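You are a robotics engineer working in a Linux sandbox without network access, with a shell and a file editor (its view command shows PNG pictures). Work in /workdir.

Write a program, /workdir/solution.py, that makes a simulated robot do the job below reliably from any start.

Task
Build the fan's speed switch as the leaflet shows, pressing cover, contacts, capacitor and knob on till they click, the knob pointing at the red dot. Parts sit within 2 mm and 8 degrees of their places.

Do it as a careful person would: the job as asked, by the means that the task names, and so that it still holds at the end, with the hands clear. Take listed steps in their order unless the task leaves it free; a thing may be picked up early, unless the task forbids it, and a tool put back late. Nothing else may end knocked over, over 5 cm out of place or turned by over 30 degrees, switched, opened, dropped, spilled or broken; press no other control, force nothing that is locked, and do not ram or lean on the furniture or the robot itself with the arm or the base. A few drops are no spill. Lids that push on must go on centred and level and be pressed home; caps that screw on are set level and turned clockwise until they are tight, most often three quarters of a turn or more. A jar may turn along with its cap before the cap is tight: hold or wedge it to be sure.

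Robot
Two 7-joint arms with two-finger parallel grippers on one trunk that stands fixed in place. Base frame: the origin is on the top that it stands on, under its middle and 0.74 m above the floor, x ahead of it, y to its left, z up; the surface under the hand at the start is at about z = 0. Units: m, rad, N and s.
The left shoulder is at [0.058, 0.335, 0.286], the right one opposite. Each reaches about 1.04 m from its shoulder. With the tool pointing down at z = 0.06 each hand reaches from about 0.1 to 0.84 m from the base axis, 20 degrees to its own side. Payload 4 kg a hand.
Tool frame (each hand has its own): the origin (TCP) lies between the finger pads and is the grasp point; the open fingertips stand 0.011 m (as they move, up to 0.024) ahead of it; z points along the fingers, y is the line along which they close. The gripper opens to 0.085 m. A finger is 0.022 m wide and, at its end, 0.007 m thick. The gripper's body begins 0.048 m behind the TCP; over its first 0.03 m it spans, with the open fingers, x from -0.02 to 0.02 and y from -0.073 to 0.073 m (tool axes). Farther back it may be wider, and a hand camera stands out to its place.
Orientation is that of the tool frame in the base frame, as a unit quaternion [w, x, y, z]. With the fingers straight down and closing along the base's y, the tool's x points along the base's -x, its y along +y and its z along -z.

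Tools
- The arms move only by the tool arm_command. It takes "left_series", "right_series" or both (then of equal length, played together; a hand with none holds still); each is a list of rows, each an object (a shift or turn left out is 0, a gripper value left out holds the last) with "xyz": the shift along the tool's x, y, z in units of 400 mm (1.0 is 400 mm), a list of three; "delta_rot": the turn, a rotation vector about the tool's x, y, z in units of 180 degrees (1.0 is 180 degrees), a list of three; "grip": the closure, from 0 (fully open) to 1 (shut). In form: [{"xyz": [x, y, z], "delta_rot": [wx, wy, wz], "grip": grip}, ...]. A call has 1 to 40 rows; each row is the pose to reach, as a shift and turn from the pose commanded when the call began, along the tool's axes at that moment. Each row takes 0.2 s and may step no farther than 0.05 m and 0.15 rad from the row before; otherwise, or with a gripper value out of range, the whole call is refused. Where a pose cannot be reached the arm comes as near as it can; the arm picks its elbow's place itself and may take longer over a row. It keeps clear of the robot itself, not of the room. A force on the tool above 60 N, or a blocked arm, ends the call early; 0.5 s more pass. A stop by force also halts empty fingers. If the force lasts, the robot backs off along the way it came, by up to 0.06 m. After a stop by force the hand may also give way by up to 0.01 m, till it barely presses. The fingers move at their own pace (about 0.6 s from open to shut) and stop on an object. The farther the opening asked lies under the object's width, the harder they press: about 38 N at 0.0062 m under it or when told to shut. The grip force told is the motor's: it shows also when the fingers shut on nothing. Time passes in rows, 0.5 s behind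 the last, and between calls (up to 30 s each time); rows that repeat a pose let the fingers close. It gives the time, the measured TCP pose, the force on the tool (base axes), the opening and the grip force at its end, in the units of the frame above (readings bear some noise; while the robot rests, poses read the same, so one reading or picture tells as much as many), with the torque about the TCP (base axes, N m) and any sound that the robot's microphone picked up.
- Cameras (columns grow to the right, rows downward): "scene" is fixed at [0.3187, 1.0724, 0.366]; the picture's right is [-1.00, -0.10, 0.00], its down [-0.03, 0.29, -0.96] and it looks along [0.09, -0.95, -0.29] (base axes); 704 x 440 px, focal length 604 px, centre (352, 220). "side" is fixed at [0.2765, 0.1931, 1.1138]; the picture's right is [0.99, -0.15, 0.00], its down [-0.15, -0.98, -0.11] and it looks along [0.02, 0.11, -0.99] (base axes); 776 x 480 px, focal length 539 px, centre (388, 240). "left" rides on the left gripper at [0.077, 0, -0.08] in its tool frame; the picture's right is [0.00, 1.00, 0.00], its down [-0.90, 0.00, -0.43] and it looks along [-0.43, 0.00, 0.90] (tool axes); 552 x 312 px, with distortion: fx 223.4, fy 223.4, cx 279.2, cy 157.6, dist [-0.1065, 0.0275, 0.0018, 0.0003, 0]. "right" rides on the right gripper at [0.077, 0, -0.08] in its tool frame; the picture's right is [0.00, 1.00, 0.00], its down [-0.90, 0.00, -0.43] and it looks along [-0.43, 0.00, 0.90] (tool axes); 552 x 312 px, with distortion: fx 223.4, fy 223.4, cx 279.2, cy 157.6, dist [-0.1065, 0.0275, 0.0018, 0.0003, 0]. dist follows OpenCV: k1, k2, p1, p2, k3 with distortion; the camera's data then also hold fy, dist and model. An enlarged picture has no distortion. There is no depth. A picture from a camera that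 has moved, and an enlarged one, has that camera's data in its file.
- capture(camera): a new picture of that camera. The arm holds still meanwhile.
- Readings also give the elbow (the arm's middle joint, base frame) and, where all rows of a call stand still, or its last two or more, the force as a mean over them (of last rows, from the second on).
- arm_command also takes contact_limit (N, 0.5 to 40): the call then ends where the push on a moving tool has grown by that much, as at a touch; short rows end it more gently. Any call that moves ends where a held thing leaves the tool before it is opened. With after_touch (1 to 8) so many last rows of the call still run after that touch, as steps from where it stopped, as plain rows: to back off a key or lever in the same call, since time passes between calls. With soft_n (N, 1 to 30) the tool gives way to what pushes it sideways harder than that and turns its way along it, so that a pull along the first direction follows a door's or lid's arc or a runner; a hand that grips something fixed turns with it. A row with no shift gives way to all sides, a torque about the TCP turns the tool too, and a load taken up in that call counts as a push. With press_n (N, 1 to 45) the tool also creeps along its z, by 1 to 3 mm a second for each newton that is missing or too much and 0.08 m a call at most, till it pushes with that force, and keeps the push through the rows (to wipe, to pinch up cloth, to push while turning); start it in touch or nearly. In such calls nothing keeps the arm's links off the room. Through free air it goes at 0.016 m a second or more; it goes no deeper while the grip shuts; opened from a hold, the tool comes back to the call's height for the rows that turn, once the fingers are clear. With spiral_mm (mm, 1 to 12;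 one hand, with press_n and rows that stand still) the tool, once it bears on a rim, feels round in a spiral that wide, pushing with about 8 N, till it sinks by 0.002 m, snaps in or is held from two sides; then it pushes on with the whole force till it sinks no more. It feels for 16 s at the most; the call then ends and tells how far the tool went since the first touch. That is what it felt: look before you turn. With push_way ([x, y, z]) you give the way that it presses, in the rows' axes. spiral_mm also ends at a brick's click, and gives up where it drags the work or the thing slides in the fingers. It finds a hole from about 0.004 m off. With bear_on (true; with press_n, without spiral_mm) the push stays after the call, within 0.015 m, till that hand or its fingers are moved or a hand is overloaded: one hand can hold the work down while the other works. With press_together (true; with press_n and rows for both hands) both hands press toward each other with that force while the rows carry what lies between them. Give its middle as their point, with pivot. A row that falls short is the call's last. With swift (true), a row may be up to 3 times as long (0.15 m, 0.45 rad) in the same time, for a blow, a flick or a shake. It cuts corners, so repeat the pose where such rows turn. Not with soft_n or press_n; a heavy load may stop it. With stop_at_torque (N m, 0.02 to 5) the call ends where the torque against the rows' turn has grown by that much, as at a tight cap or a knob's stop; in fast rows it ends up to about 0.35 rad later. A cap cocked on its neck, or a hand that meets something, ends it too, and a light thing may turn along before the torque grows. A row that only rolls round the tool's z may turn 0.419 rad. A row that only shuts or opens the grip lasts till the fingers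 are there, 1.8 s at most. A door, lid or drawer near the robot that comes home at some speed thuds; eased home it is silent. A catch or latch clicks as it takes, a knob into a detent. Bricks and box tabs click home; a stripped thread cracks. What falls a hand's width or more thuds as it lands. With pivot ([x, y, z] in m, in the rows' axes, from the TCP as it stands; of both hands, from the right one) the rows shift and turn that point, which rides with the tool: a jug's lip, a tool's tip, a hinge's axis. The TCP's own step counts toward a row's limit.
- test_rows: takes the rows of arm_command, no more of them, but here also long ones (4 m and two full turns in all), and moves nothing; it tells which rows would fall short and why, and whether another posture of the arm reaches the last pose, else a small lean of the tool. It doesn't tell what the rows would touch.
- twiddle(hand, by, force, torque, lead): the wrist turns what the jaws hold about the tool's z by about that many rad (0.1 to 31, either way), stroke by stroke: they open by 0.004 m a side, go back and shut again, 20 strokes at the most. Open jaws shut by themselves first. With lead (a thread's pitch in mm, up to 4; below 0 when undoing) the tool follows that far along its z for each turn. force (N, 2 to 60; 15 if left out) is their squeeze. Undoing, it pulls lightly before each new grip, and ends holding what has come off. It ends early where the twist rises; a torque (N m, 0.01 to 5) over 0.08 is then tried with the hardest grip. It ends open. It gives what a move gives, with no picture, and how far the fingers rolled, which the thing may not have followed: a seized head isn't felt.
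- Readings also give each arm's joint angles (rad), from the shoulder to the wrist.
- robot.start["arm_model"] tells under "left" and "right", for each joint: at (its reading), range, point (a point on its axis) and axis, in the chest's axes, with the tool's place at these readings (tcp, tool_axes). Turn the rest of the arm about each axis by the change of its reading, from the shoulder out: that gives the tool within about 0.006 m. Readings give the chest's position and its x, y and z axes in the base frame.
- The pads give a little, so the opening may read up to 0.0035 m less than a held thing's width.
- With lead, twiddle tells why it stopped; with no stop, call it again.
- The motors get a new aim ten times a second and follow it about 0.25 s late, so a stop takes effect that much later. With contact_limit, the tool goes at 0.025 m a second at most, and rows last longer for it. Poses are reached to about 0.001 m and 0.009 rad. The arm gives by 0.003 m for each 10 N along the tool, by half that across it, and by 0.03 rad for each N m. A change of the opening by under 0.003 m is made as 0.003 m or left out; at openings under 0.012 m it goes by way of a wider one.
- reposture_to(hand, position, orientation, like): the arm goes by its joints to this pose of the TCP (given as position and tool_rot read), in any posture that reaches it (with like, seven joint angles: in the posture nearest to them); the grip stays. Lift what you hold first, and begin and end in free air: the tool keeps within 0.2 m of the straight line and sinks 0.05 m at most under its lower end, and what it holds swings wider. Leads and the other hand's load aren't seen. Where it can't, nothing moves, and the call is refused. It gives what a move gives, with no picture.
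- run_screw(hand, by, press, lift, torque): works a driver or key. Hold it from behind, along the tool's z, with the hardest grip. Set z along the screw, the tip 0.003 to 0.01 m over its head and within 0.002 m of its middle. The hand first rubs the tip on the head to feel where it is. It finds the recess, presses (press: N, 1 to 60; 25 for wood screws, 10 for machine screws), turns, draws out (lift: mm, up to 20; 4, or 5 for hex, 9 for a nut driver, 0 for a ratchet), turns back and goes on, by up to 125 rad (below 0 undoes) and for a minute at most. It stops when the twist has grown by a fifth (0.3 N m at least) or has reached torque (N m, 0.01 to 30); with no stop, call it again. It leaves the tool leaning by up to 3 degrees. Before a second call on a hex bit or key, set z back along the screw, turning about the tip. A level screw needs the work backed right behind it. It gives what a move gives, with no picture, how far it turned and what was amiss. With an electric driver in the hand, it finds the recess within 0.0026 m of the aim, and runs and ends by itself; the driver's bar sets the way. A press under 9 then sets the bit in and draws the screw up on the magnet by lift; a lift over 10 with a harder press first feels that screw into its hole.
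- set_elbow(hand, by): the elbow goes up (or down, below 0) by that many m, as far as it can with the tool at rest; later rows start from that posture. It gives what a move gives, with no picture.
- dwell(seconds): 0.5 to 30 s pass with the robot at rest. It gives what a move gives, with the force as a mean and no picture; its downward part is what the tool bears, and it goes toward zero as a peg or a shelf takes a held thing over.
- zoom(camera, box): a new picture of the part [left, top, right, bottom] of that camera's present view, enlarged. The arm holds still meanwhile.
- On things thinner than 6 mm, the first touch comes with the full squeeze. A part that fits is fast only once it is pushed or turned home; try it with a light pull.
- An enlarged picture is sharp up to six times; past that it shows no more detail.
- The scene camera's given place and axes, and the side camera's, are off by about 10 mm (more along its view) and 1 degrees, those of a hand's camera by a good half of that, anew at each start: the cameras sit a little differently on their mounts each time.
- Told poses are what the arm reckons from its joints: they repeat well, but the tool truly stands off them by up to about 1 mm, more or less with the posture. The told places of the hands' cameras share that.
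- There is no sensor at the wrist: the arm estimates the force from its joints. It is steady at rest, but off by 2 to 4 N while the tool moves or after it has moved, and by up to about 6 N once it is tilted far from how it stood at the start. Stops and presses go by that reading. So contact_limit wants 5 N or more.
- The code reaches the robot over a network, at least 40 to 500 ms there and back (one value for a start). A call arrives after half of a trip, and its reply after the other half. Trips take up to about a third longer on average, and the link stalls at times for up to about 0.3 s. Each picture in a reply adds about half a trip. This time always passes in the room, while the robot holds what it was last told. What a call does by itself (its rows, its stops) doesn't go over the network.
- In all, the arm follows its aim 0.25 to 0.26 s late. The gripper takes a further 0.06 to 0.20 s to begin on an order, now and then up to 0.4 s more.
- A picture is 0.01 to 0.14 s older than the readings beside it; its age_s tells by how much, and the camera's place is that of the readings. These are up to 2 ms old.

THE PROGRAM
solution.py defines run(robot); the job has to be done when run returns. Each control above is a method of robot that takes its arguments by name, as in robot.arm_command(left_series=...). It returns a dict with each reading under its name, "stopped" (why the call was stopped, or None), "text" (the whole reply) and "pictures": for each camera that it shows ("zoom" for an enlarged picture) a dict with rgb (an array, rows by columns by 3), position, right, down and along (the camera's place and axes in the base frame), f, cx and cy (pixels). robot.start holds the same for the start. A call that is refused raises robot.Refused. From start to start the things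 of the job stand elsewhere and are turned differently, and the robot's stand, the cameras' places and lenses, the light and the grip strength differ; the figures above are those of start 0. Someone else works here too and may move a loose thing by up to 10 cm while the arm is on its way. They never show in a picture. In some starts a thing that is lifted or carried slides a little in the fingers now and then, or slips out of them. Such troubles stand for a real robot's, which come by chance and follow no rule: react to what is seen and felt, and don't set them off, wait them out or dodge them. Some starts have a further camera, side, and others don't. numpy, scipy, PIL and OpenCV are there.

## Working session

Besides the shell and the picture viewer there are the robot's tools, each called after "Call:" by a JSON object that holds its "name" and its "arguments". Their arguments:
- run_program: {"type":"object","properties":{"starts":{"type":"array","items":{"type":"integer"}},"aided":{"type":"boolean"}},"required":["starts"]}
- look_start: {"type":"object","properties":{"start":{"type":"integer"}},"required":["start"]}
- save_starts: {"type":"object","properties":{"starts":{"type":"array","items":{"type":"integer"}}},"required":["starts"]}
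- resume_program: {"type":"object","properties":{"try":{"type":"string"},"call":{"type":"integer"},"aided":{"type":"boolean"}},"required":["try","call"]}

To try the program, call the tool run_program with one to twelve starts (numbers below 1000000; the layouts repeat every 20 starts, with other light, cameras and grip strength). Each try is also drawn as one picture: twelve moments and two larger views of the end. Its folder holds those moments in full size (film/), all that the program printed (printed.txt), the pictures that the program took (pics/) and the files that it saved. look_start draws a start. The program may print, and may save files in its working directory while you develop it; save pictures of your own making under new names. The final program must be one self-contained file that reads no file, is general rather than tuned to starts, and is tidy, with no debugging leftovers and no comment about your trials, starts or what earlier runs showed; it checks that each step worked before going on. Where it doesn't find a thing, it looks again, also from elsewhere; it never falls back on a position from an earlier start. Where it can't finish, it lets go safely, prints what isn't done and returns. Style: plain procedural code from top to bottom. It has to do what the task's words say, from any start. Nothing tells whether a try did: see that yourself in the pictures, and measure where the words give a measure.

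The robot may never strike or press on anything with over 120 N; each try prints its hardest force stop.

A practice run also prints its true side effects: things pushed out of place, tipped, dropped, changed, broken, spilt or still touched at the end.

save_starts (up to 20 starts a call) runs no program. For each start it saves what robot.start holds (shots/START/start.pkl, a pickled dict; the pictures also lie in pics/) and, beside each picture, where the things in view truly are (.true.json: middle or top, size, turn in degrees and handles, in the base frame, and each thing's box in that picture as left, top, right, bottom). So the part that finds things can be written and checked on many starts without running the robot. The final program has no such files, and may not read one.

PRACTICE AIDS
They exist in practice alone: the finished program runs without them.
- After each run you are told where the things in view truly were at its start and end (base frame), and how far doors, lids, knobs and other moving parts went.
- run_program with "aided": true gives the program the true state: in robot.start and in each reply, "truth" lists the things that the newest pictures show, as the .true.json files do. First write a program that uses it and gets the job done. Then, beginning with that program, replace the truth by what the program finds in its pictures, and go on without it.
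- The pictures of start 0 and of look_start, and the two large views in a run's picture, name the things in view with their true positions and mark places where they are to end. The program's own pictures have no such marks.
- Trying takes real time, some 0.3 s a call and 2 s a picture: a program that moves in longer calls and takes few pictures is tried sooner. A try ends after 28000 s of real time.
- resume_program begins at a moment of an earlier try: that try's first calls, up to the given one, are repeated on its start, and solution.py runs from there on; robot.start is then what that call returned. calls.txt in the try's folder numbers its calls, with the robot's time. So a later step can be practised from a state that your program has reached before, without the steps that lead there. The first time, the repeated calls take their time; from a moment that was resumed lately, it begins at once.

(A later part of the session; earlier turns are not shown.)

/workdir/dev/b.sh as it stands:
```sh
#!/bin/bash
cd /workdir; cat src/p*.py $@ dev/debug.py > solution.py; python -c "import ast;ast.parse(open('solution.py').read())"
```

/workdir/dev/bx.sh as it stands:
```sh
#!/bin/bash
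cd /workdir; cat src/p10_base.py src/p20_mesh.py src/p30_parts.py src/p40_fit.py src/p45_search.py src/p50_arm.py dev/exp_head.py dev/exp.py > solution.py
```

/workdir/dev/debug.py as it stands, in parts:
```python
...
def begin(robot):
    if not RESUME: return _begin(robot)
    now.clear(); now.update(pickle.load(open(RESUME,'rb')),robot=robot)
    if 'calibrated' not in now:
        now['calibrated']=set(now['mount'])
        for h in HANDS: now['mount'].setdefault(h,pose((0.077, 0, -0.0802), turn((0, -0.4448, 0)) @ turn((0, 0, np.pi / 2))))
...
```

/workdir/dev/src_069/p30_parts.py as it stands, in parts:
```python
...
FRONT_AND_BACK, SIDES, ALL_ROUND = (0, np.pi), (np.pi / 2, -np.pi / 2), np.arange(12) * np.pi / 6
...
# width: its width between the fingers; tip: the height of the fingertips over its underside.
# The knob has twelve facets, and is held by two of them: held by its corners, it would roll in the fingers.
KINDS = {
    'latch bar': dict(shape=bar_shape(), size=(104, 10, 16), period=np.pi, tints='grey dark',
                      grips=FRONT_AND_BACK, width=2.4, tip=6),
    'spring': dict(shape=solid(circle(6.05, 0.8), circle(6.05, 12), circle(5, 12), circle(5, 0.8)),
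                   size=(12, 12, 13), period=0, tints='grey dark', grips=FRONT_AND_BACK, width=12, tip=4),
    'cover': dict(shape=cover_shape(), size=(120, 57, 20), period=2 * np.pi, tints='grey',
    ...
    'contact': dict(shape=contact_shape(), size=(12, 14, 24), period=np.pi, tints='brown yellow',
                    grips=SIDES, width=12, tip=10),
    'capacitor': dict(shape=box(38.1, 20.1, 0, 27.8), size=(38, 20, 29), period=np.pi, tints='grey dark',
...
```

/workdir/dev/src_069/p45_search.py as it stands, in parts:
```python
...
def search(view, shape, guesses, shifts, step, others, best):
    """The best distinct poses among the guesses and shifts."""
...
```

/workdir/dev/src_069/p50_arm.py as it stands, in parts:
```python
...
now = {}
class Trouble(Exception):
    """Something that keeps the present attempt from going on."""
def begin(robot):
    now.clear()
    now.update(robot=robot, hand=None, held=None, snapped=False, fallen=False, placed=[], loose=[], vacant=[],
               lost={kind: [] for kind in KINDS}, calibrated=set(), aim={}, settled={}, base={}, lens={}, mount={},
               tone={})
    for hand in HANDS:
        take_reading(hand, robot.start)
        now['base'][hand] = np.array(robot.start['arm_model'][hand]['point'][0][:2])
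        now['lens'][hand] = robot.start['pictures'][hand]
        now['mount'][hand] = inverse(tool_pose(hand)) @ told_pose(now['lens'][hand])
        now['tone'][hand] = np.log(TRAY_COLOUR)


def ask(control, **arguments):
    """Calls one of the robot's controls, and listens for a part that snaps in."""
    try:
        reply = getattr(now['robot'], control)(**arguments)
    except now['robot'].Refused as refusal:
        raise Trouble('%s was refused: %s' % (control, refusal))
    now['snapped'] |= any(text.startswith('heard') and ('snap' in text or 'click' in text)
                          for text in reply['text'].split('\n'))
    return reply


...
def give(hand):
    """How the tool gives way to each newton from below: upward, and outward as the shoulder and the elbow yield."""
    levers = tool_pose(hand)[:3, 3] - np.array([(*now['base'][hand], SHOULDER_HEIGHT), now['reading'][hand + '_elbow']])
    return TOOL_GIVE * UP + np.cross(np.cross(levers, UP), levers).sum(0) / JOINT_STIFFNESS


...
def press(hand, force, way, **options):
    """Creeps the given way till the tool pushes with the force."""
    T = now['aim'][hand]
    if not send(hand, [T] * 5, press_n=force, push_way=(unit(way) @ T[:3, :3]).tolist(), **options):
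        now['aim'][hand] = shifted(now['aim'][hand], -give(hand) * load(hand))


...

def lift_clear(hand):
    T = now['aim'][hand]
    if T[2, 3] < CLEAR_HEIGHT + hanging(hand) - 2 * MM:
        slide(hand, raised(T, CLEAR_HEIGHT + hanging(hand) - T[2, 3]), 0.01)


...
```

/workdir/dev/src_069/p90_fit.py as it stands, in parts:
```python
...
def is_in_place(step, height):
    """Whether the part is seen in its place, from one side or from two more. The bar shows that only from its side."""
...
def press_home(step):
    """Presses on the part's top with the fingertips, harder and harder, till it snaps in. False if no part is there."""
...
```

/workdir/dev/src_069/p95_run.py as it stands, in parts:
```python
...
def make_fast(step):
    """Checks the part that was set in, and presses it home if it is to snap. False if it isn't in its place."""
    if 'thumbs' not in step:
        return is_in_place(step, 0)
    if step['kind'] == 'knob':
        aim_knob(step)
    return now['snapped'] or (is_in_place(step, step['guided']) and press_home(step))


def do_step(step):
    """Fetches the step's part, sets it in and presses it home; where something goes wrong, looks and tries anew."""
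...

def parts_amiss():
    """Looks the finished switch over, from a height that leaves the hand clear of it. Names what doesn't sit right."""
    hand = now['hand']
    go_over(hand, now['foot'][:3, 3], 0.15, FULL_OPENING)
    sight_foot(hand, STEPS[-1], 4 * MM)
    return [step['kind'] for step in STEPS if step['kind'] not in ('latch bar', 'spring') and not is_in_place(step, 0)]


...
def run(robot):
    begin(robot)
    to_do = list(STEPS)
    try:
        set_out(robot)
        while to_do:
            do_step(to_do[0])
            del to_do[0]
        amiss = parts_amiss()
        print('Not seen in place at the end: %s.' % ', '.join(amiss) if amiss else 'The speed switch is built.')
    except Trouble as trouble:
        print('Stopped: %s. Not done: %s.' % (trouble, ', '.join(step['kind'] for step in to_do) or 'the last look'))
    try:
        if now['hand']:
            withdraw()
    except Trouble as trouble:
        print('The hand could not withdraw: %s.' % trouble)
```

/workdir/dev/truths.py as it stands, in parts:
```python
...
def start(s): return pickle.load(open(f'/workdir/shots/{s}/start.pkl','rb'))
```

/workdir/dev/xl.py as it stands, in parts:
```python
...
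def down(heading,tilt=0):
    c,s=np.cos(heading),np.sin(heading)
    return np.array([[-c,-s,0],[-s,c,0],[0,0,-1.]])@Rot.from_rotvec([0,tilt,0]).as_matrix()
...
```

```bash
cd /workdir; python3 - <<'EOF'
import re
def sub(f,a,b):
    s=open(f).read(); assert s.count(a)==1,(f,a,s.count(a)); open(f,'w').write(s.replace(a,b))
sub('src/p30_parts.py',"grips=SIDES, width=12, tip=10),","grips=SIDES, width=12, tip=11.3),")
sub('src/p30_parts.py',"""# The knob has twelve facets""","""# A contact is held high, or the fingers' backs would unclip its neighbour as they open.
# The knob has twelve facets""")
sub('src/p50_arm.py',"""    now.update(robot=robot, hand=None, held=None, snapped=False, fallen=False, placed=[], loose=[], vacant=[],
               lost={kind: [] for kind in KINDS}, calibrated=set(), aim={}, settled={}, base={}, lens={}, mount={},
               tone={})""","""    now.update(robot=robot, hand=None, held=None, snapped=False, pops=0, fallen=False, placed=[], loose=[], vacant=[],
               lost={kind: [] for kind in KINDS}, calibrated=set(), aim={}, settled={}, base={}, lens={}, mount={},
               tone={})""")
sub('src/p50_arm.py','and listens for a part that snaps in."""','and listens for a part that snaps in or pops out again."""')
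sub('src/p50_arm.py',"""    now['snapped'] |= any(text.startswith('heard') and ('snap' in text or 'click' in text)
                          for text in reply['text'].split('\\n'))
""","""    heard = ' '.join(text for text in reply['text'].split('\\n') if text.startswith('heard'))
    now['snapped'] |= 'snap' in heard or 'click' in heard
    now['pops'] += heard.count('pop')
""")
sub('src/p90_fit.py',"""    lift_clear(hand)
    if not now['snapped']:
        raise Trouble('the %s does not snap in' % step['kind'])
    return True
""","""    # The catch takes a little before the part is fully down.
    press(hand, 20, -give(hand))
    lift_clear(hand)
    return True
""")
sub('src/p95_run.py',"""    return now['snapped'] or (is_in_place(step, step['guided']) and press_home(step))
""","""    if not now['snapped'] and not (is_in_place(step, step['guided']) and press_home(step)):
        return False
    if not now['snapped']:
        raise Trouble('the %s does not snap in' % step['kind'])
    return True
""")
sub('src/p95_run.py',"""def parts_amiss():""",'''def refasten():
    """A pop tells that a part has come unclipped. Presses the clipped parts, the latest first, till it snaps anew."""
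    for step in 2 * [step for step in now['placed'][::-1] if 'thumbs' in step]:
        now['snapped'] = False
        try:
            if now['pops'] and not (is_in_place(step, step['guided']) and press_home(step)):
                do_step(step)
        except Trouble as trouble:
            print('Trying again: %s.' % trouble)
        now['pops'] -= now['snapped']
    if now['pops']:
        print('A part was heard to come unclipped, and none snapped in again when pressed.')
    now['pops'] = 0


def parts_amiss():''')
sub('src/p95_run.py',"""            del to_do[0]
""","""            del to_do[0]
            refasten()
""")
EOF
awk 'length>120 {print FILENAME": "FNR}' src/p*.py; sed -n '/^def press_home/,/^def aim_knob/p' src/p90_fit.py; grep -n "===== 12" runs/070_start752/trace.txt
# replay of the failing moment: old grip height, new listening
bash dev/res.sh 070_start752 12; sed -i "s/width=12, tip=11.3/width=12, tip=10/; s/    if 'calibrated' not in now:/    now.setdefault('pops',0)\n    if 'calibrated' not in now:/" solution.py; sed -i "s/    if 'calibrated' not in now:/    now.setdefault('pops',0)\n    if 'calibrated' not in now:/" dev/debug.py; grep -n "setdefault('pops'" solution.py dev/debug.py
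```

```text
def press_home(step):
    """Presses on the part's top with the fingertips, harder and harder, till it snaps in. False if no part is there."""
    options = []
    for heading in FRONT_AND_BACK if step['thumbs'] else FRONT_AND_BACK + SIDES:
        for pitch in PITCHES if heading in FRONT_AND_BACK else (0,):
            T = now['foot'] @ thumbs_on(step, heading, pitch)
            options += ways_to([T], 60 * abs(pitch) + effort(now['hand'], now['aim'][now['hand']], T),
                               thumbs=thumbs_on(step, heading, pitch))
    option = choose(options, 'press the %s home' % step['kind'])
    hand = option['hand']
    travel(hand, now['foot'] @ option['thumbs'], step['thumbs'] * MM)
    if not sight_foot(hand, step, 4 * MM):
        find_foot(hand)
        raise Trouble('the foot is not where it was')
    if not feel_down(hand, raised(now['foot'] @ option['thumbs'], -8 * MM), 7, 3.5 * MM):
        return False
    for force in (16, 24, 30, 35, 40, 45):
        if not now['snapped']:
            press(hand, force, -give(hand))
    if not now['snapped']:
        send(hand, [shifted(now['aim'][hand], -give(hand) * (55 - load(hand)))] * 4, touching=True)
    # The catch takes a little before the part is fully down.
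    press(hand, 20, -give(hand))
    lift_clear(hand)
    return True


def aim_knob(step):
326:===== 12 contact t 412.5 call 268
===== 12 contact t 412.5 call 268
solution.py:2143:    now.setdefault('pops',0)
dev/debug.py:64:    now.setdefault('pops',0)
```

Call:
{"name": "resume_program", "arguments": {"try": "070_start752", "call": 268}}

```text
start 752: the program ran to its end; ended at 552 s after 103 calls; force stops 0; side effects: none; picture: runs/075_start752/film.png
truly, at the start (base frame, m): weighted fan foot middle [0.371, 0.202, 0.025], turned -134.0 degrees; key spring middle [0.554, 0.449, 0.011], turned -131.0 degrees; red switch key middle [0.542, 0.341, 0.017], turned -131.0 degrees; key spring middle [0.525, 0.415, 0.011], turned -131.0 degrees; white switch key middle [0.6, 0.408, 0.017], turned -131.0 degrees; key spring middle [0.496, 0.382, 0.011], turned -131.0 degrees; yellow switch key middle [0.514, 0.308, 0.017], turned -131.0 degrees; key spring middle [0.467, 0.349, 0.011], turned -131.0 degrees; blue switch key middle [0.571, 0.375, 0.017], turned -131.0 degrees; latch bar middle [0.611, 0.311, 0.012], turned -131.0 degrees; contact block middle [0.221, 0.102, 0.016], turned -132.0 degrees; contact block middle [0.184, 0.061, 0.016], turned -132.0 degrees; contact block middle [0.146, 0.019, 0.016], turned -132.0 degrees; switch cover middle [0.282, -0.027, 0.014], turned -132.0 degrees; capacitor middle [0.255, 0.056, 0.019], turned -132.0 degrees; timer knob middle [0.196, -0.009, 0.013], turned -132.0 degrees
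truly, at the end (base frame, m): weighted fan foot middle [0.371, 0.201, 0.025], turned -134.0 degrees; key spring middle [0.312, 0.205, 0.031], turned -86.0 degrees; red switch key middle [0.367, 0.26, 0.05], turned -135.0 degrees; key spring middle [0.33, 0.223, 0.031], turned -89.0 degrees; white switch key middle [0.349, 0.242, 0.05], turned -134.0 degrees; key spring middle [0.367, 0.26, 0.031], turned -89.0 degrees; yellow switch key middle [0.33, 0.223, 0.05], turned -135.0 degrees; key spring middle [0.349, 0.241, 0.031], turned -109.0 degrees; blue switch key middle [0.312, 0.204, 0.05], turned -135.0 degrees; latch bar middle [0.356, 0.215, 0.032], turned -134.0 degrees; contact block middle [0.388, 0.202, 0.036], turned -134.0 degrees; contact block middle [0.352, 0.165, 0.036], turned -134.0 degrees; contact block middle [0.37, 0.184, 0.036], turned -134.0 degrees; switch cover middle [0.345, 0.227, 0.034], turned -134.0 degrees; capacitor middle [0.446, 0.207, 0.039], turned -134.0 degrees; timer knob middle [0.367, 0.124, 0.034], turned -134.0 degrees
The speed switch is built.
```

```bash
cd /workdir; grep -n "=====\|heard\|press_n\|TROUBLE" runs/075_start752/trace.txt | cut -c1-150,215-300
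```

```text
1:===== 12 contact t 412.5 call 0
16:    send l set_in 5  {'press_n': 12, 'spiral_mm': 2.5} to [352.  164.6  62.4] err [-0.5  0.5 -5.2] F [-0.2, 0.3, 1.3] op 0.012 el [0.257 0.259 0.65.0001, 0.0004, -0.005]', 'heard: snap', 'stopped in row 5 (left hand): it sank and bea
18:    send l let_go 2 gap 0.0152  to [351.5 165.1  57.2] err [ 0.1  0.  -0.1] F [-0.1, 0.2, 0.6] op 0.0156 el [0.257 0.259 0.651] 0.04 q7 0.012 ['hea
27:    send l press_home 5  {'press_n': 16} to [351.8 165.3  71.9] err [-0.3  0.8 -0.2] F [-2.2, 2.0, 16.0] op 0.0 el [0.245 0.27  0.659] 0.04 q7 0.03
28:    send l press_home 5  {'press_n': 24} to [350.2 167.1  64.8] err [ 1.3 -1.   6.8] F [-3.2, 3.1, 27.9] op 0.0 el [0.244 0.27  0.659] 0.04 q7 0.03
29:    send l press_home 5  {'press_n': 30} to [349.2 167.9  59.6] err [ 2.2 -1.8 11.9] F [-2.9, 2.9, 32.7] op 0.0 el [0.244 0.27  0.66 ] 0.04 q7 0.03
30:    send l press_home 5  {'press_n': 35} to [348.7 168.2  57.5] err [ 2.7 -2.1 14. ] F [-3.6, 3.4, 37.5] op 0.0 el [0.244 0.27  0.66 ] 0.04 q7 0.03
31:    send l press_home 5  {'press_n': 40} to [348.3 168.5  55.4] err [ 3.  -2.4 16.1] F [-3.5, 3.4, 42.2] op 0.0 el [0.243 0.269 0.66 ] 0.04 q7 0.03
32:    send l press_home 5  {'press_n': 45} to [347.7 168.8  53.4] err [ 3.7 -2.6 18. ] F [-5.1, 2.3, 47.1] op 0.0 el [0.243 0.27  0.66 ] 0.04 q7 0.03
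34:    send l press_home 5  {'press_n': 20} to [346.8 169.7  47.8] err [ 4.7 -3.7 23.8] F [-2.8, 2.9, 22.4] op 0.0 el [0.244 0.27  0.659] 0.04 q7 0.03
43:    send l press_home 5  {'press_n': 16} to [369.9 184.   73.1] err [ 0.1  0.3 -0.4] F [-1.3, 0.6, 16.9] op 0.0 el [0.252 0.282 0.657] 0.04 q7 0.11
44:    send l press_home 5  {'press_n': 24} to [368.5 185.3  65.4] err [ 0.9 -1.1  6.4] F [-2.2, 1.3, 27.0] op 0.0 el [0.253 0.282 0.657] 0.04 q7 0.10
45:    send l press_home 5  {'press_n': 20} to [367.  185.8  60.1] err [ 2.2 -1.5 11.7] F [-2.6, 1.4, 22.0] op 0.0 el [0.252 0.282 0.657] 0.04 q7 0.10
47:===== 13 capacitor t 468.7 call 38
73:    send l press_home 5  {'press_n': 16} to [445.2 206.7  81.2] err [-0.6  0.  -1.5] F [-2.8, 0.9, 17.3] op 0.0 el [0.261 0.238 0.644] 0.03 q7 -0.9
74:    send l press_home 5  {'press_n': 24} to [442.5 207.2  71.5] err [ 2.1 -0.3  5.2] F [-2.2, 2.8, 27.0] op 0.0 el [0.263 0.238 0.643] 0.03 q7 -0.9
75:    send l press_home 5  {'press_n': 20} to [441.3 207.7  64. ] err [ 3.3 -0.8 12.7] F [-1.9, 0.9, 22.6] op 0.0 el [0.263 0.238 0.643] 0.03 q7 -0.9
77:===== 14 knob t 503.1 call 62
110:    send l press_home 5  {'press_n': 16} to [366.9 124.2  68.6] err [ 0.2 -0.3 -0.5] F [-0.9, 1.3, 16.3] op 0.0 el [0.257 0.243 0.647] 0.04 q7 -0.
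111:    send l press_home 5  {'press_n': 24} to [365.7 125.1  60.8] err [ 1.5 -1.   7. ] F [-2.7, 0.7, 25.1] op 0.0 el [0.257 0.244 0.648] 0.04 q7 -0.
112:    send l press_home 5  {'press_n': 30} to [365.  126.   56.5] err [ 1.8 -1.4 10.3] F [-2.3, 0.2, 31.7] op 0.0 el [0.257 0.243 0.648] 0.04 q7 -0.
113:    send l press_home 5  {'press_n': 20} to [364.  127.   52.6] err [ 2.9 -2.6 14.3] F [-0.6, 1.3, 21.0] op 0.0 el [0.257 0.242 0.647] 0.04 q7 -0.
```

```bash
cd /workdir; cat > /tmp/st.py <<'EOF'
import re,glob,numpy as np,collections
D=collections.defaultdict(list)
for f in sorted(glob.glob('runs/0[4-7]*/trace.txt')):
    k=None; s=int(re.search(r'start(\d+)',f).group(1))
    for l in open(f):
        m=re.match(r'===== (\d+) (\w+)',l)
        if m: k=m.group(2); i=int(m.group(1))
        if l.startswith('  choose pick_up') and k=='contact':
            v=[float(x) for x in re.search(r'lean \[([^]]*)\]',l).group(1).split()]; D[s%20].append(round(float(np.hypot(*v)),2))
for k in sorted(D): print(k,sorted(collections.Counter(D[k]).items()))
EOF
python3 /tmp/st.py
```

```text
0 [(0.0, 14)]
1 [(0.0, 23), (0.11, 9)]
2 [(0.0, 24)]
3 [(0.0, 9)]
4 [(0.0, 10), (0.11, 11)]
5 [(0.0, 14)]
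6 [(0.0, 6), (0.11, 3)]
7 [(0.0, 4), (0.11, 2)]
8 [(0.0, 9)]
9 [(0.0, 6)]
10 [(0.0, 6)]
11 [(0.0, 6)]
12 [(0.0, 7)]
13 [(0.0, 6)]
14 [(0.0, 15), (0.11, 7), (0.33, 2)]
15 [(0.0, 9)]
16 [(0.0, 5), (0.11, 1)]
17 [(0.0, 10), (0.11, 5)]
18 [(0.0, 33)]
19 [(0.0, 13), (0.11, 5)]
```

```bash
cd /workdir; rm -rf dev/src_076; cp -r src dev/src_076; cat src/p*.py > dev/solution_076.py; bash dev/b.sh
```

```text
(no output)
```

Call:
{"name": "run_program", "arguments": {"starts": [762,763,765,766,767,768,777,781,784,794,798,799]}}

```text
start 762: the program ran to its end; ended at 485 s after 351 calls; force stops 0; side effects: none; picture: runs/076_start762/film.png
truly, at the start (base frame, m): weighted fan foot middle [0.382, 0.209, 0.025], turned -143.0 degrees; key spring middle [0.573, 0.455, 0.011], turned -136.0 degrees; red switch key middle [0.554, 0.349, 0.017], turned -136.0 degrees; key spring middle [0.542, 0.425, 0.011], turned -136.0 degrees; white switch key middle [0.617, 0.411, 0.017], turned -136.0 degrees; key spring middle [0.51, 0.394, 0.011], turned -136.0 degrees; yellow switch key middle [0.522, 0.319, 0.017], turned -136.0 degrees; key spring middle [0.479, 0.363, 0.011], turned -136.0 degrees; blue switch key middle [0.585, 0.38, 0.017], turned -136.0 degrees; latch bar middle [0.62, 0.313, 0.012], turned -136.0 degrees; contact block middle [0.217, 0.114, 0.016], turned -137.0 degrees; contact block middle [0.177, 0.076, 0.016], turned -137.0 degrees; contact block middle [0.136, 0.037, 0.016], turned -137.0 degrees; switch cover middle [0.267, -0.02, 0.014], turned -137.0 degrees; capacitor middle [0.247, 0.065, 0.019], turned -137.0 degrees; timer knob middle [0.183, 0.005, 0.013], turned -137.0 degrees
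truly, at the end (base frame, m): weighted fan foot middle [0.382, 0.209, 0.025], turned -143.0 degrees; key spring middle [0.325, 0.22, 0.031], turned -95.0 degrees; red switch key middle [0.387, 0.267, 0.05], turned -143.0 degrees; key spring middle [0.366, 0.252, 0.031], turned -102.0 degrees; white switch key middle [0.366, 0.252, 0.05], turned -143.0 degrees; key spring middle [0.386, 0.267, 0.031], turned -101.0 degrees; yellow switch key middle [0.346, 0.236, 0.05], turned -143.0 degrees; key spring middle [0.345, 0.236, 0.031], turned -98.0 degrees; blue switch key middle [0.325, 0.22, 0.05], turned -143.0 degrees; latch bar middle [0.37, 0.224, 0.032], turned -143.0 degrees; contact block middle [0.358, 0.176, 0.036], turned -142.0 degrees; contact block middle [0.4, 0.207, 0.036], turned -144.0 degrees; contact block middle [0.379, 0.191, 0.036], turned -143.0 degrees; switch cover middle [0.361, 0.238, 0.034], turned -143.0 degrees; capacitor middle [0.457, 0.203, 0.038], turned -143.0 degrees; timer knob middle [0.367, 0.132, 0.034], turned -142.0 degrees
The speed switch is built.

start 763: the program ran to its end; ended at 646 s after 355 calls; force stops 0; side effects: none; picture: runs/076_start763/film.png
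truly, at the start (base frame, m): weighted fan foot middle [0.357, 0.211, 0.025], turned -137.0 degrees; key spring middle [0.586, 0.448, 0.011], turned -138.0 degrees; red switch key middle [0.562, 0.343, 0.017], turned -138.0 degrees; key spring middle [0.553, 0.418, 0.011], turned -138.0 degrees; white switch key middle [0.627, 0.402, 0.017], turned -138.0 degrees; key spring middle [0.52, 0.389, 0.011], turned -138.0 degrees; yellow switch key middle [0.529, 0.313, 0.017], turned -138.0 degrees; key spring middle [0.488, 0.359, 0.011], turned -138.0 degrees; blue switch key middle [0.595, 0.372, 0.017], turned -138.0 degrees; latch bar middle [0.627, 0.304, 0.012], turned -138.0 degrees; contact block middle [0.225, 0.1, 0.016], turned -136.0 degrees; contact block middle [0.185, 0.061, 0.016], turned -136.0 degrees; contact block middle [0.145, 0.022, 0.016], turned -136.0 degrees; switch cover middle [0.278, -0.033, 0.014], turned -136.0 degrees; capacitor middle [0.256, 0.052, 0.019], turned -136.0 degrees; timer knob middle [0.193, -0.01, 0.013], turned -136.0 degrees
truly, at the end (base frame, m): weighted fan foot middle [0.357, 0.211, 0.025], turned -137.0 degrees; key spring middle [0.298, 0.216, 0.031], turned -92.0 degrees; red switch key middle [0.355, 0.269, 0.05], turned -137.0 degrees; key spring middle [0.336, 0.251, 0.031], turned -97.0 degrees; white switch key middle [0.336, 0.251, 0.05], turned -136.0 degrees; key spring middle [0.355, 0.269, 0.031], turned -99.0 degrees; yellow switch key middle [0.317, 0.233, 0.05], turned -137.0 degrees; key spring middle [0.317, 0.233, 0.031], turned -94.0 degrees; blue switch key middle [0.298, 0.215, 0.05], turned -137.0 degrees; latch bar middle [0.343, 0.225, 0.032], turned -136.0 degrees; contact block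 middle [0.337, 0.175, 0.036], turned -138.0 degrees; contact block middle [0.375, 0.211, 0.036], turned -137.0 degrees; contact block middle [0.356, 0.193, 0.036], turned -137.0 degrees; switch cover middle [0.332, 0.237, 0.034], turned -137.0 degrees; capacitor middle [0.432, 0.213, 0.039], turned -136.0 degrees; timer knob middle [0.351, 0.133, 0.034], turned -136.0 degrees
The speed switch is built.

start 765: the program ran to its end; ended at 566 s after 352 calls; force stops 0; side effects: none; picture: runs/076_start765/film.png
truly, at the start (base frame, m): weighted fan foot middle [0.393, 0.215, 0.025], turned -133.0 degrees; key spring middle [0.558, 0.462, 0.011], turned -135.0 degrees; red switch key middle [0.54, 0.356, 0.017], turned -135.0 degrees; key spring middle [0.527, 0.431, 0.011], turned -135.0 degrees; white switch key middle [0.602, 0.418, 0.017], turned -135.0 degrees; key spring middle [0.496, 0.4, 0.011], turned -135.0 degrees; yellow switch key middle [0.508, 0.325, 0.017], turned -135.0 degrees; key spring middle [0.465, 0.368, 0.011], turned -135.0 degrees; blue switch key middle [0.571, 0.387, 0.017], turned -135.0 degrees; latch bar middle [0.606, 0.32, 0.012], turned -135.0 degrees; contact block middle [0.229, 0.109, 0.016], turned -135.0 degrees; contact block middle [0.19, 0.07, 0.016], turned -135.0 degrees; contact block middle [0.151, 0.03, 0.016], turned -135.0 degrees; switch cover middle [0.284, -0.023, 0.014], turned -135.0 degrees; capacitor middle [0.261, 0.062, 0.019], turned -135.0 degrees; timer knob middle [0.199, -0.001, 0.013], turned -135.0 degrees
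truly, at the end (base frame, m): weighted fan foot middle [0.393, 0.215, 0.025], turned -133.0 degrees; key spring middle [0.335, 0.216, 0.031], turned -89.0 degrees; red switch key middle [0.387, 0.273, 0.05], turned -133.0 degrees; key spring middle [0.352, 0.235, 0.031], turned -90.0 degrees; white switch key middle [0.37, 0.254, 0.05], turned -133.0 degrees; key spring middle [0.388, 0.273, 0.031], turned -89.0 degrees; yellow switch key middle [0.352, 0.235, 0.05], turned -133.0 degrees; key spring middle [0.369, 0.254, 0.031], turned -90.0 degrees; blue switch key middle [0.334, 0.216, 0.05], turned -134.0 degrees; latch bar middle [0.378, 0.228, 0.032], turned -133.0 degrees; contact block middle [0.411, 0.216, 0.036], turned -133.0 degrees; contact block middle [0.375, 0.178, 0.036], turned -134.0 degrees; contact block middle [0.393, 0.197, 0.036], turned -134.0 degrees; switch cover middle [0.367, 0.239, 0.034], turned -133.0 degrees; capacitor middle [0.468, 0.221, 0.038], turned -133.0 degrees; timer knob middle [0.391, 0.137, 0.034], turned -132.0 degrees
The speed switch is built.

start 766: the program ran to its end; ended at 525 s after 345 calls; force stops 0; side effects: none; picture: runs/076_start766/film.png
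truly, at the start (base frame, m): weighted fan foot middle [0.401, 0.2, 0.025], turned -140.0 degrees; key spring middle [0.551, 0.469, 0.011], turned -132.0 degrees; red switch key middle [0.538, 0.363, 0.017], turned -132.0 degrees; key spring middle [0.521, 0.437, 0.011], turned -132.0 degrees; white switch key middle [0.597, 0.428, 0.017], turned -132.0 degrees; key spring middle [0.492, 0.404, 0.011], turned -132.0 degrees; yellow switch key middle [0.508, 0.33, 0.017], turned -132.0 degrees; key spring middle [0.462, 0.372, 0.011], turned -132.0 degrees; blue switch key middle [0.567, 0.395, 0.017], turned -132.0 degrees; latch bar middle [0.606, 0.33, 0.012], turned -132.0 degrees; contact block middle [0.205, 0.147, 0.016], turned -133.0 degrees; contact block middle [0.167, 0.106, 0.016], turned -133.0 degrees; contact block middle [0.128, 0.065, 0.016], turned -133.0 degrees; switch cover middle [0.263, 0.016, 0.014], turned -133.0 degrees; capacitor middle [0.238, 0.1, 0.019], turned -133.0 degrees; timer knob middle [0.178, 0.035, 0.013], turned -133.0 degrees
truly, at the end (base frame, m): weighted fan foot middle [0.401, 0.2, 0.025], turned -140.0 degrees; key spring middle [0.344, 0.209, 0.031], turned -122.0 degrees; red switch key middle [0.403, 0.259, 0.05], turned -140.0 degrees; key spring middle [0.363, 0.225, 0.031], turned -96.0 degrees; white switch key middle [0.383, 0.243, 0.05], turned -140.0 degrees; key spring middle [0.402, 0.259, 0.031], turned -96.0 degrees; yellow switch key middle [0.363, 0.225, 0.05], turned -140.0 degrees; key spring middle [0.383, 0.242, 0.031], turned -92.0 degrees; blue switch key middle [0.343, 0.209, 0.05], turned -140.0 degrees; latch bar middle [0.389, 0.216, 0.032], turned -140.0 degrees; contact block middle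 [0.379, 0.166, 0.036], turned -140.0 degrees; contact block middle [0.419, 0.2, 0.036], turned -140.0 degrees; contact block middle [0.399, 0.183, 0.036], turned -140.0 degrees; switch cover middle [0.378, 0.228, 0.034], turned -139.0 degrees; capacitor middle [0.476, 0.199, 0.039], turned -139.0 degrees; timer knob middle [0.391, 0.123, 0.034], turned -139.0 degrees
The speed switch is built.

start 767: the program ran to its end; ended at 553 s after 361 calls; force stops 0; side effects: none; picture: runs/076_start767/film.png
truly, at the start (base frame, m): weighted fan foot middle [0.398, 0.205, 0.025], turned -130.0 degrees; key spring middle [0.552, 0.479, 0.011], turned -137.0 degrees; red switch key middle [0.53, 0.374, 0.017], turned -137.0 degrees; key spring middle [0.52, 0.449, 0.011], turned -137.0 degrees; white switch key middle [0.594, 0.434, 0.017], turned -137.0 degrees; key spring middle [0.488, 0.419, 0.011], turned -137.0 degrees; yellow switch key middle [0.498, 0.344, 0.017], turned -137.0 degrees; key spring middle [0.456, 0.389, 0.011], turned -137.0 degrees; blue switch key middle [0.562, 0.404, 0.017], turned -137.0 degrees; latch bar middle [0.595, 0.337, 0.012], turned -137.0 degrees; contact block middle [0.195, 0.136, 0.016], turned -130.0 degrees; contact block middle [0.159, 0.093, 0.016], turned -130.0 degrees; contact block middle [0.123, 0.051, 0.016], turned -130.0 degrees; switch cover middle [0.26, 0.008, 0.014], turned -130.0 degrees; capacitor middle [0.23, 0.091, 0.019], turned -130.0 degrees; timer knob middle [0.173, 0.024, 0.013], turned -130.0 degrees
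truly, at the end (base frame, m): weighted fan foot middle [0.398, 0.206, 0.025], turned -130.0 degrees; key spring middle [0.389, 0.264, 0.031], turned -118.0 degrees; red switch key middle [0.389, 0.263, 0.05], turned -130.0 degrees; key spring middle [0.339, 0.204, 0.031], turned -87.0 degrees; white switch key middle [0.373, 0.243, 0.05], turned -130.0 degrees; key spring middle [0.356, 0.224, 0.031], turned -84.0 degrees; yellow switch key middle [0.356, 0.224, 0.05], turned -130.0 degrees; key spring middle [0.372, 0.243, 0.031], turned -88.0 degrees; blue switch key middle [0.339, 0.204, 0.05], turned -130.0 degrees; latch bar middle [0.383, 0.218, 0.032], turned -130.0 degrees; contact block middle [0.399, 0.188, 0.036], turned -131.0 degrees; contact block middle [0.382, 0.168, 0.036], turned -130.0 degrees; contact block middle [0.415, 0.208, 0.036], turned -130.0 degrees; switch cover middle [0.37, 0.229, 0.034], turned -130.0 degrees; capacitor middle [0.472, 0.216, 0.038], turned -130.0 degrees; timer knob middle [0.4, 0.128, 0.034], turned -130.0 degrees
The speed switch is built.

start 768: the program ran to its end; ended at 472 s after 343 calls; force stops 0; side effects: none; picture: runs/076_start768/film.png
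truly, at the start (base frame, m): weighted fan foot middle [0.379, 0.209, 0.025], turned -148.0 degrees; key spring middle [0.548, 0.474, 0.011], turned -136.0 degrees; red switch key middle [0.528, 0.368, 0.017], turned -136.0 degrees; key spring middle [0.516, 0.444, 0.011], turned -136.0 degrees; white switch key middle [0.591, 0.43, 0.017], turned -136.0 degrees; key spring middle [0.485, 0.413, 0.011], turned -136.0 degrees; yellow switch key middle [0.496, 0.338, 0.017], turned -136.0 degrees; key spring middle [0.453, 0.382, 0.011], turned -136.0 degrees; blue switch key middle [0.559, 0.399, 0.017], turned -136.0 degrees; latch bar middle [0.594, 0.332, 0.012], turned -136.0 degrees; contact block middle [0.206, 0.122, 0.016], turned -135.0 degrees; contact block middle [0.167, 0.082, 0.016], turned -135.0 degrees; contact block middle [0.127, 0.043, 0.016], turned -135.0 degrees; switch cover middle [0.26, -0.01, 0.014], turned -135.0 degrees; capacitor middle [0.237, 0.074, 0.019], turned -135.0 degrees; timer knob middle [0.176, 0.012, 0.013], turned -135.0 degrees
truly, at the end (base frame, m): weighted fan foot middle [0.379, 0.209, 0.025], turned -148.0 degrees; key spring middle [0.323, 0.225, 0.031], turned -138.0 degrees; red switch key middle [0.389, 0.267, 0.05], turned -148.0 degrees; key spring middle [0.345, 0.24, 0.031], turned -102.0 degrees; white switch key middle [0.367, 0.253, 0.05], turned -148.0 degrees; key spring middle [0.367, 0.253, 0.031], turned -107.0 degrees; yellow switch key middle [0.345, 0.239, 0.05], turned -148.0 degrees; key spring middle [0.389, 0.266, 0.031], turned -108.0 degrees; blue switch key middle [0.323, 0.226, 0.05], turned -148.0 degrees; latch bar middle [0.369, 0.226, 0.032], turned -148.0 degrees; contact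 block middle [0.352, 0.178, 0.036], turned -149.0 degrees; contact block middle [0.374, 0.192, 0.036], turned -148.0 degrees; contact block middle [0.396, 0.206, 0.036], turned -149.0 degrees; switch cover middle [0.36, 0.239, 0.034], turned -148.0 degrees; capacitor middle [0.453, 0.196, 0.038], turned -148.0 degrees; timer knob middle [0.357, 0.134, 0.034], turned -148.0 degrees
The speed switch is built.

start 777: the program ran to its end; ended at 550 s after 376 calls; force stops 0; side effects: none; picture: runs/076_start777/film.png
truly, at the start (base frame, m): weighted fan foot middle [0.232, -0.101, 0.025], turned -87.0 degrees; key spring middle [0.156, 0.215, 0.011], turned -88.0 degrees; red switch key middle [0.221, 0.129, 0.017], turned -88.0 degrees; key spring middle [0.157, 0.171, 0.011], turned -88.0 degrees; white switch key middle [0.218, 0.217, 0.017], turned -88.0 degrees; key spring middle [0.159, 0.127, 0.011], turned -88.0 degrees; yellow switch key middle [0.222, 0.085, 0.017], turned -88.0 degrees; key spring middle [0.161, 0.083, 0.011], turned -88.0 degrees; blue switch key middle [0.219, 0.173, 0.017], turned -88.0 degrees; latch bar middle [0.292, 0.154, 0.012], turned -88.0 degrees; contact block middle [0.168, -0.269, 0.016], turned -90.0 degrees; contact block middle [0.168, -0.325, 0.016], turned -90.0 degrees; contact block middle [0.168, -0.381, 0.016], turned -90.0 degrees; switch cover middle [0.3, -0.325, 0.014], turned -90.0 degrees; capacitor middle [0.224, -0.281, 0.019], turned -90.0 degrees; timer knob middle [0.224, -0.369, 0.013], turned -90.0 degrees
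truly, at the end (base frame, m): weighted fan foot middle [0.232, -0.101, 0.025], turned -87.0 degrees; red switch key middle [0.186, -0.064, 0.05], turned -87.0 degrees; white switch key middle [0.188, -0.09, 0.05], turned -87.0 degrees; key spring middle [0.187, -0.091, 0.031], turned -87.0 degrees; yellow switch key middle [0.189, -0.116, 0.05], turned -87.0 degrees; blue switch key middle [0.19, -0.142, 0.05], turned -87.0 degrees; latch bar middle [0.213, -0.102, 0.032], turned -87.0 degrees; contact block middle [0.246, -0.139, 0.036], turned -87.0 degrees; contact block middle [0.245, -0.113, 0.036], turned -86.0 degrees; contact block middle [0.244, -0.087, 0.036], turned -88.0 degrees; switch cover middle [0.196, -0.103, 0.034], turned -87.0 degrees; capacitor middle [0.279, -0.042, 0.039], turned -87.0 degrees; timer knob middle [0.287, -0.156, 0.034], turned -86.0 degrees; contact tray middle [0.24, -0.325, 0.006], turned -90.0 degrees; switch leaflet middle [0.505, -0.081, 0.133], turned -88.0 degrees; key tray middle [0.23, 0.152, 0.006], turned -88.0 degrees
The speed switch is built.

start 781: the program ran to its end; ended at 636 s after 388 calls; force stops 0; side effects: none; picture: runs/076_start781/film.png
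truly, at the start (base frame, m): weighted fan foot middle [0.232, -0.088, 0.025], turned -101.0 degrees; key spring middle [0.155, 0.219, 0.011], turned -88.0 degrees; red switch key middle [0.219, 0.133, 0.017], turned -88.0 degrees; key spring middle [0.156, 0.175, 0.011], turned -88.0 degrees; white switch key middle [0.217, 0.221, 0.017], turned -88.0 degrees; key spring middle [0.157, 0.131, 0.011], turned -88.0 degrees; yellow switch key middle [0.221, 0.089, 0.017], turned -88.0 degrees; key spring middle [0.159, 0.087, 0.011], turned -88.0 degrees; blue switch key middle [0.218, 0.177, 0.017], turned -88.0 degrees; latch bar middle [0.291, 0.158, 0.012], turned -88.0 degrees; contact block middle [0.168, -0.269, 0.016], turned -90.0 degrees; contact block middle [0.168, -0.325, 0.016], turned -90.0 degrees; contact block middle [0.168, -0.381, 0.016], turned -90.0 degrees; switch cover middle [0.3, -0.325, 0.014], turned -90.0 degrees; capacitor middle [0.224, -0.281, 0.019], turned -90.0 degrees; timer knob middle [0.224, -0.369, 0.013], turned -90.0 degrees
truly, at the end (base frame, m): weighted fan foot middle [0.232, -0.088, 0.025], turned -101.0 degrees; key spring middle [0.192, -0.067, 0.031], turned -37.0 degrees; red switch key middle [0.196, -0.042, 0.05], turned -100.0 degrees; key spring middle [0.187, -0.093, 0.031], turned -65.0 degrees; white switch key middle [0.192, -0.068, 0.05], turned -101.0 degrees; key spring middle [0.197, -0.042, 0.031], turned -96.0 degrees; yellow switch key middle [0.187, -0.093, 0.05], turned -101.0 degrees; key spring middle [0.182, -0.118, 0.031], turned -97.0 degrees; blue switch key middle [0.182, -0.119, 0.05], turned -101.0 degrees; latch bar middle [0.213, -0.085, 0.032], turned -101.0 degrees; contact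 block middle [0.242, -0.103, 0.036], turned -101.0 degrees; contact block middle [0.237, -0.129, 0.036], turned -101.0 degrees; contact block middle [0.246, -0.078, 0.036], turned -101.0 degrees; switch cover middle [0.197, -0.082, 0.034], turned -101.0 degrees; capacitor middle [0.292, -0.043, 0.039], turned -101.0 degrees; timer knob middle [0.273, -0.155, 0.034], turned -99.0 degrees
The speed switch is built.

start 784: the program ran to its end; ended at 592 s after 383 calls; force stops 0; side effects: none; picture: runs/076_start784/film.png
truly, at the start (base frame, m): weighted fan foot middle [0.214, -0.085, 0.025], turned -84.0 degrees; key spring middle [0.153, 0.223, 0.011], turned -86.0 degrees; red switch key middle [0.221, 0.139, 0.017], turned -86.0 degrees; key spring middle [0.156, 0.179, 0.011], turned -86.0 degrees; white switch key middle [0.215, 0.227, 0.017], turned -86.0 degrees; key spring middle [0.159, 0.135, 0.011], turned -86.0 degrees; yellow switch key middle [0.224, 0.096, 0.017], turned -86.0 degrees; key spring middle [0.162, 0.091, 0.011], turned -86.0 degrees; blue switch key middle [0.218, 0.183, 0.017], turned -86.0 degrees; latch bar middle [0.291, 0.166, 0.012], turned -86.0 degrees; contact block middle [0.173, -0.262, 0.016], turned -91.0 degrees; contact block middle [0.172, -0.318, 0.016], turned -91.0 degrees; contact block middle [0.172, -0.374, 0.016], turned -91.0 degrees; switch cover middle [0.304, -0.32, 0.014], turned -91.0 degrees; capacitor middle [0.229, -0.275, 0.019], turned -91.0 degrees; timer knob middle [0.228, -0.363, 0.013], turned -91.0 degrees
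truly, at the end (base frame, m): weighted fan foot middle [0.215, -0.085, 0.025], turned -84.0 degrees; red switch key middle [0.166, -0.05, 0.05], turned -84.0 degrees; white switch key middle [0.17, -0.076, 0.05], turned -84.0 degrees; yellow switch key middle [0.172, -0.102, 0.05], turned -84.0 degrees; key spring middle [0.169, -0.077, 0.031], turned -84.0 degrees; blue switch key middle [0.175, -0.128, 0.05], turned -84.0 degrees; latch bar middle [0.195, -0.087, 0.032], turned -84.0 degrees; contact block middle [0.23, -0.122, 0.036], turned -82.0 degrees; contact block middle [0.225, -0.071, 0.036], turned -84.0 degrees; contact block middle [0.228, -0.096, 0.036], turned -84.0 degrees; switch cover middle [0.179, -0.088, 0.034], turned -84.0 degrees; capacitor middle [0.259, -0.024, 0.039], turned -84.0 degrees; timer knob middle [0.272, -0.137, 0.034], turned -84.0 degrees; contact tray middle [0.244, -0.319, 0.006], turned -91.0 degrees; switch leaflet middle [0.515, -0.079, 0.133], turned -90.0 degrees; key tray middle [0.229, 0.162, 0.006], turned -86.0 degrees
The speed switch is built.

start 794: the program ran to its end; ended at 634 s after 424 calls; force stops 0; side effects: none; picture: runs/076_start794/film.png
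truly, at the start (base frame, m): weighted fan foot middle [0.187, 0.129, 0.025], turned -89.0 degrees; key spring middle [0.192, 0.43, 0.011], turned -92.0 degrees; red switch key middle [0.251, 0.34, 0.017], turned -92.0 degrees; key spring middle [0.19, 0.386, 0.011], turned -92.0 degrees; white switch key middle [0.253, 0.428, 0.017], turned -92.0 degrees; key spring middle [0.189, 0.342, 0.011], turned -92.0 degrees; yellow switch key middle [0.25, 0.296, 0.017], turned -92.0 degrees; key spring middle [0.188, 0.298, 0.011], turned -92.0 degrees; blue switch key middle [0.252, 0.384, 0.017], turned -92.0 degrees; latch bar middle [0.324, 0.36, 0.012], turned -92.0 degrees; contact block middle [0.161, -0.069, 0.016], turned -94.0 degrees; contact block middle [0.157, -0.125, 0.016], turned -94.0 degrees; contact block middle [0.153, -0.181, 0.016], turned -94.0 degrees; switch cover middle [0.289, -0.134, 0.014], turned -94.0 degrees; capacitor middle [0.216, -0.085, 0.019], turned -94.0 degrees; timer knob middle [0.21, -0.173, 0.013], turned -94.0 degrees
truly, at the end (base frame, m): weighted fan foot middle [0.187, 0.129, 0.025], turned -89.0 degrees; key spring middle [0.144, 0.114, 0.031], turned 148.0 degrees; red switch key middle [0.143, 0.167, 0.05], turned -89.0 degrees; key spring middle [0.144, 0.089, 0.031], turned -19.0 degrees; white switch key middle [0.143, 0.141, 0.05], turned -89.0 degrees; key spring middle [0.143, 0.141, 0.031], turned -89.0 degrees; yellow switch key middle [0.144, 0.115, 0.05], turned -89.0 degrees; key spring middle [0.143, 0.168, 0.031], turned -29.0 degrees; blue switch key middle [0.145, 0.089, 0.05], turned -89.0 degrees; latch bar middle [0.168, 0.129, 0.032], turned -89.0 degrees; contact block middle [0.2, 0.116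, 0.036], turned -89.0 degrees; contact block middle [0.199, 0.142, 0.036], turned -89.0 degrees; contact block middle [0.2, 0.09, 0.036], turned -90.0 degrees; switch cover middle [0.151, 0.128, 0.034], turned -89.0 degrees; capacitor middle [0.236, 0.186, 0.039], turned -89.0 degrees; timer knob middle [0.241, 0.072, 0.034], turned -91.0 degrees
Trying again: the spring is not where it was.
The speed switch is built.

start 798: the program ran to its end; ended at 562 s after 377 calls; force stops 0; side effects: none; picture: runs/076_start798/film.png
truly, at the start (base frame, m): weighted fan foot middle [0.368, -0.184, 0.025], turned -56.0 degrees; key spring middle [0.127, 0.005, 0.011], turned -44.0 degrees; red switch key middle [0.234, -0.011, 0.017], turned -44.0 degrees; key spring middle [0.159, -0.026, 0.011], turned -44.0 degrees; white switch key middle [0.17, 0.05, 0.017], turned -44.0 degrees; key spring middle [0.191, -0.056, 0.011], turned -44.0 degrees; yellow switch key middle [0.266, -0.041, 0.017], turned -44.0 degrees; key spring middle [0.223, -0.086, 0.011], turned -44.0 degrees; blue switch key middle [0.202, 0.019, 0.017], turned -44.0 degrees; latch bar middle [0.267, 0.056, 0.012], turned -44.0 degrees; contact block middle [0.447, -0.357, 0.016], turned -46.0 degrees; contact block middle [0.486, -0.397, 0.016], turned -46.0 degrees; contact block middle [0.525, -0.437, 0.016], turned -46.0 degrees; switch cover middle [0.581, -0.305, 0.014], turned -46.0 degrees; capacitor middle [0.496, -0.326, 0.019], turned -46.0 degrees; timer knob middle [0.557, -0.39, 0.013], turned -46.0 degrees
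truly, at the end (base frame, m): weighted fan foot middle [0.368, -0.184, 0.025], turned -56.0 degrees; key spring middle [0.339, -0.22, 0.031], turned 169.0 degrees; red switch key middle [0.31, -0.176, 0.05], turned -55.0 degrees; key spring middle [0.353, -0.241, 0.031], turned -166.0 degrees; white switch key middle [0.324, -0.198, 0.05], turned -55.0 degrees; key spring middle [0.31, -0.177, 0.031], turned -160.0 degrees; yellow switch key middle [0.339, -0.22, 0.05], turned -58.0 degrees; key spring middle [0.324, -0.198, 0.031], turned -158.0 degrees; blue switch key middle [0.354, -0.241, 0.05], turned -56.0 degrees; latch bar middle [0.351, -0.195, 0.032], turned -56.0 degrees; contact block middle [0.4, -0.21, 0.036], turned -56.0 degrees; contact block middle [0.385, -0.188, 0.036], turned -55.0 degrees; contact block middle [0.37, -0.167, 0.036], turned -55.0 degrees; switch cover middle [0.338, -0.204, 0.034], turned -56.0 degrees; capacitor middle [0.377, -0.11, 0.039], turned -56.0 degrees; timer knob middle [0.443, -0.203, 0.034], turned -54.0 degrees
The speed switch is built.

start 799: the program ran to its end; ended at 581 s after 374 calls; force stops 0; side effects: none; picture: runs/076_start799/film.png
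truly, at the start (base frame, m): weighted fan foot middle [0.188, 0.124, 0.025], turned -99.0 degrees; red switch key middle [0.247, 0.341, 0.017], turned -90.0 degrees; white switch key middle [0.247, 0.429, 0.017], turned -90.0 degrees; yellow switch key middle [0.247, 0.297, 0.017], turned -90.0 degrees; blue switch key middle [0.247, 0.385, 0.017], turned -90.0 degrees; latch bar middle [0.319, 0.363, 0.012], turned -90.0 degrees; contact block middle [0.167, -0.068, 0.016], turned -88.0 degrees; contact block middle [0.169, -0.124, 0.016], turned -88.0 degrees; contact block middle [0.171, -0.18, 0.016], turned -88.0 degrees; switch cover middle [0.301, -0.119, 0.014], turned -88.0 degrees; capacitor middle [0.223, -0.078, 0.019], turned -88.0 degrees; timer knob middle [0.226, -0.166, 0.013], turned -88.0 degrees; switch leaflet middle [0.526, 0.094, 0.133], turned -86.0 degrees; contact tray middle [0.241, -0.122, 0.006], turned -88.0 degrees; key tray middle [0.257, 0.363, 0.006], turned -90.0 degrees
truly, at the end (base frame, m): weighted fan foot middle [0.188, 0.124, 0.025], turned -99.0 degrees; key spring middle [0.138, 0.093, 0.031], turned -102.0 degrees; red switch key middle [0.15, 0.169, 0.05], turned -99.0 degrees; key spring middle [0.146, 0.143, 0.031], turned -99.0 degrees; white switch key middle [0.146, 0.144, 0.05], turned -98.0 degrees; key spring middle [0.15, 0.169, 0.031], turned -67.0 degrees; yellow switch key middle [0.142, 0.118, 0.05], turned -99.0 degrees; key spring middle [0.142, 0.118, 0.031], turned -67.0 degrees; blue switch key middle [0.138, 0.092, 0.05], turned -99.0 degrees; latch bar middle [0.168, 0.127, 0.032], turned -99.0 degrees; contact block middle [0.193, 0.083, 0.036], turned -99.0 degrees; contact block middle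 [0.201, 0.135, 0.036], turned -100.0 degrees; contact block middle [0.197, 0.109, 0.036], turned -100.0 degrees; switch cover middle [0.152, 0.129, 0.034], turned -99.0 degrees; capacitor middle [0.246, 0.171, 0.039], turned -99.0 degrees; timer knob middle [0.23, 0.058, 0.034], turned -98.0 degrees
The speed switch is built.
```

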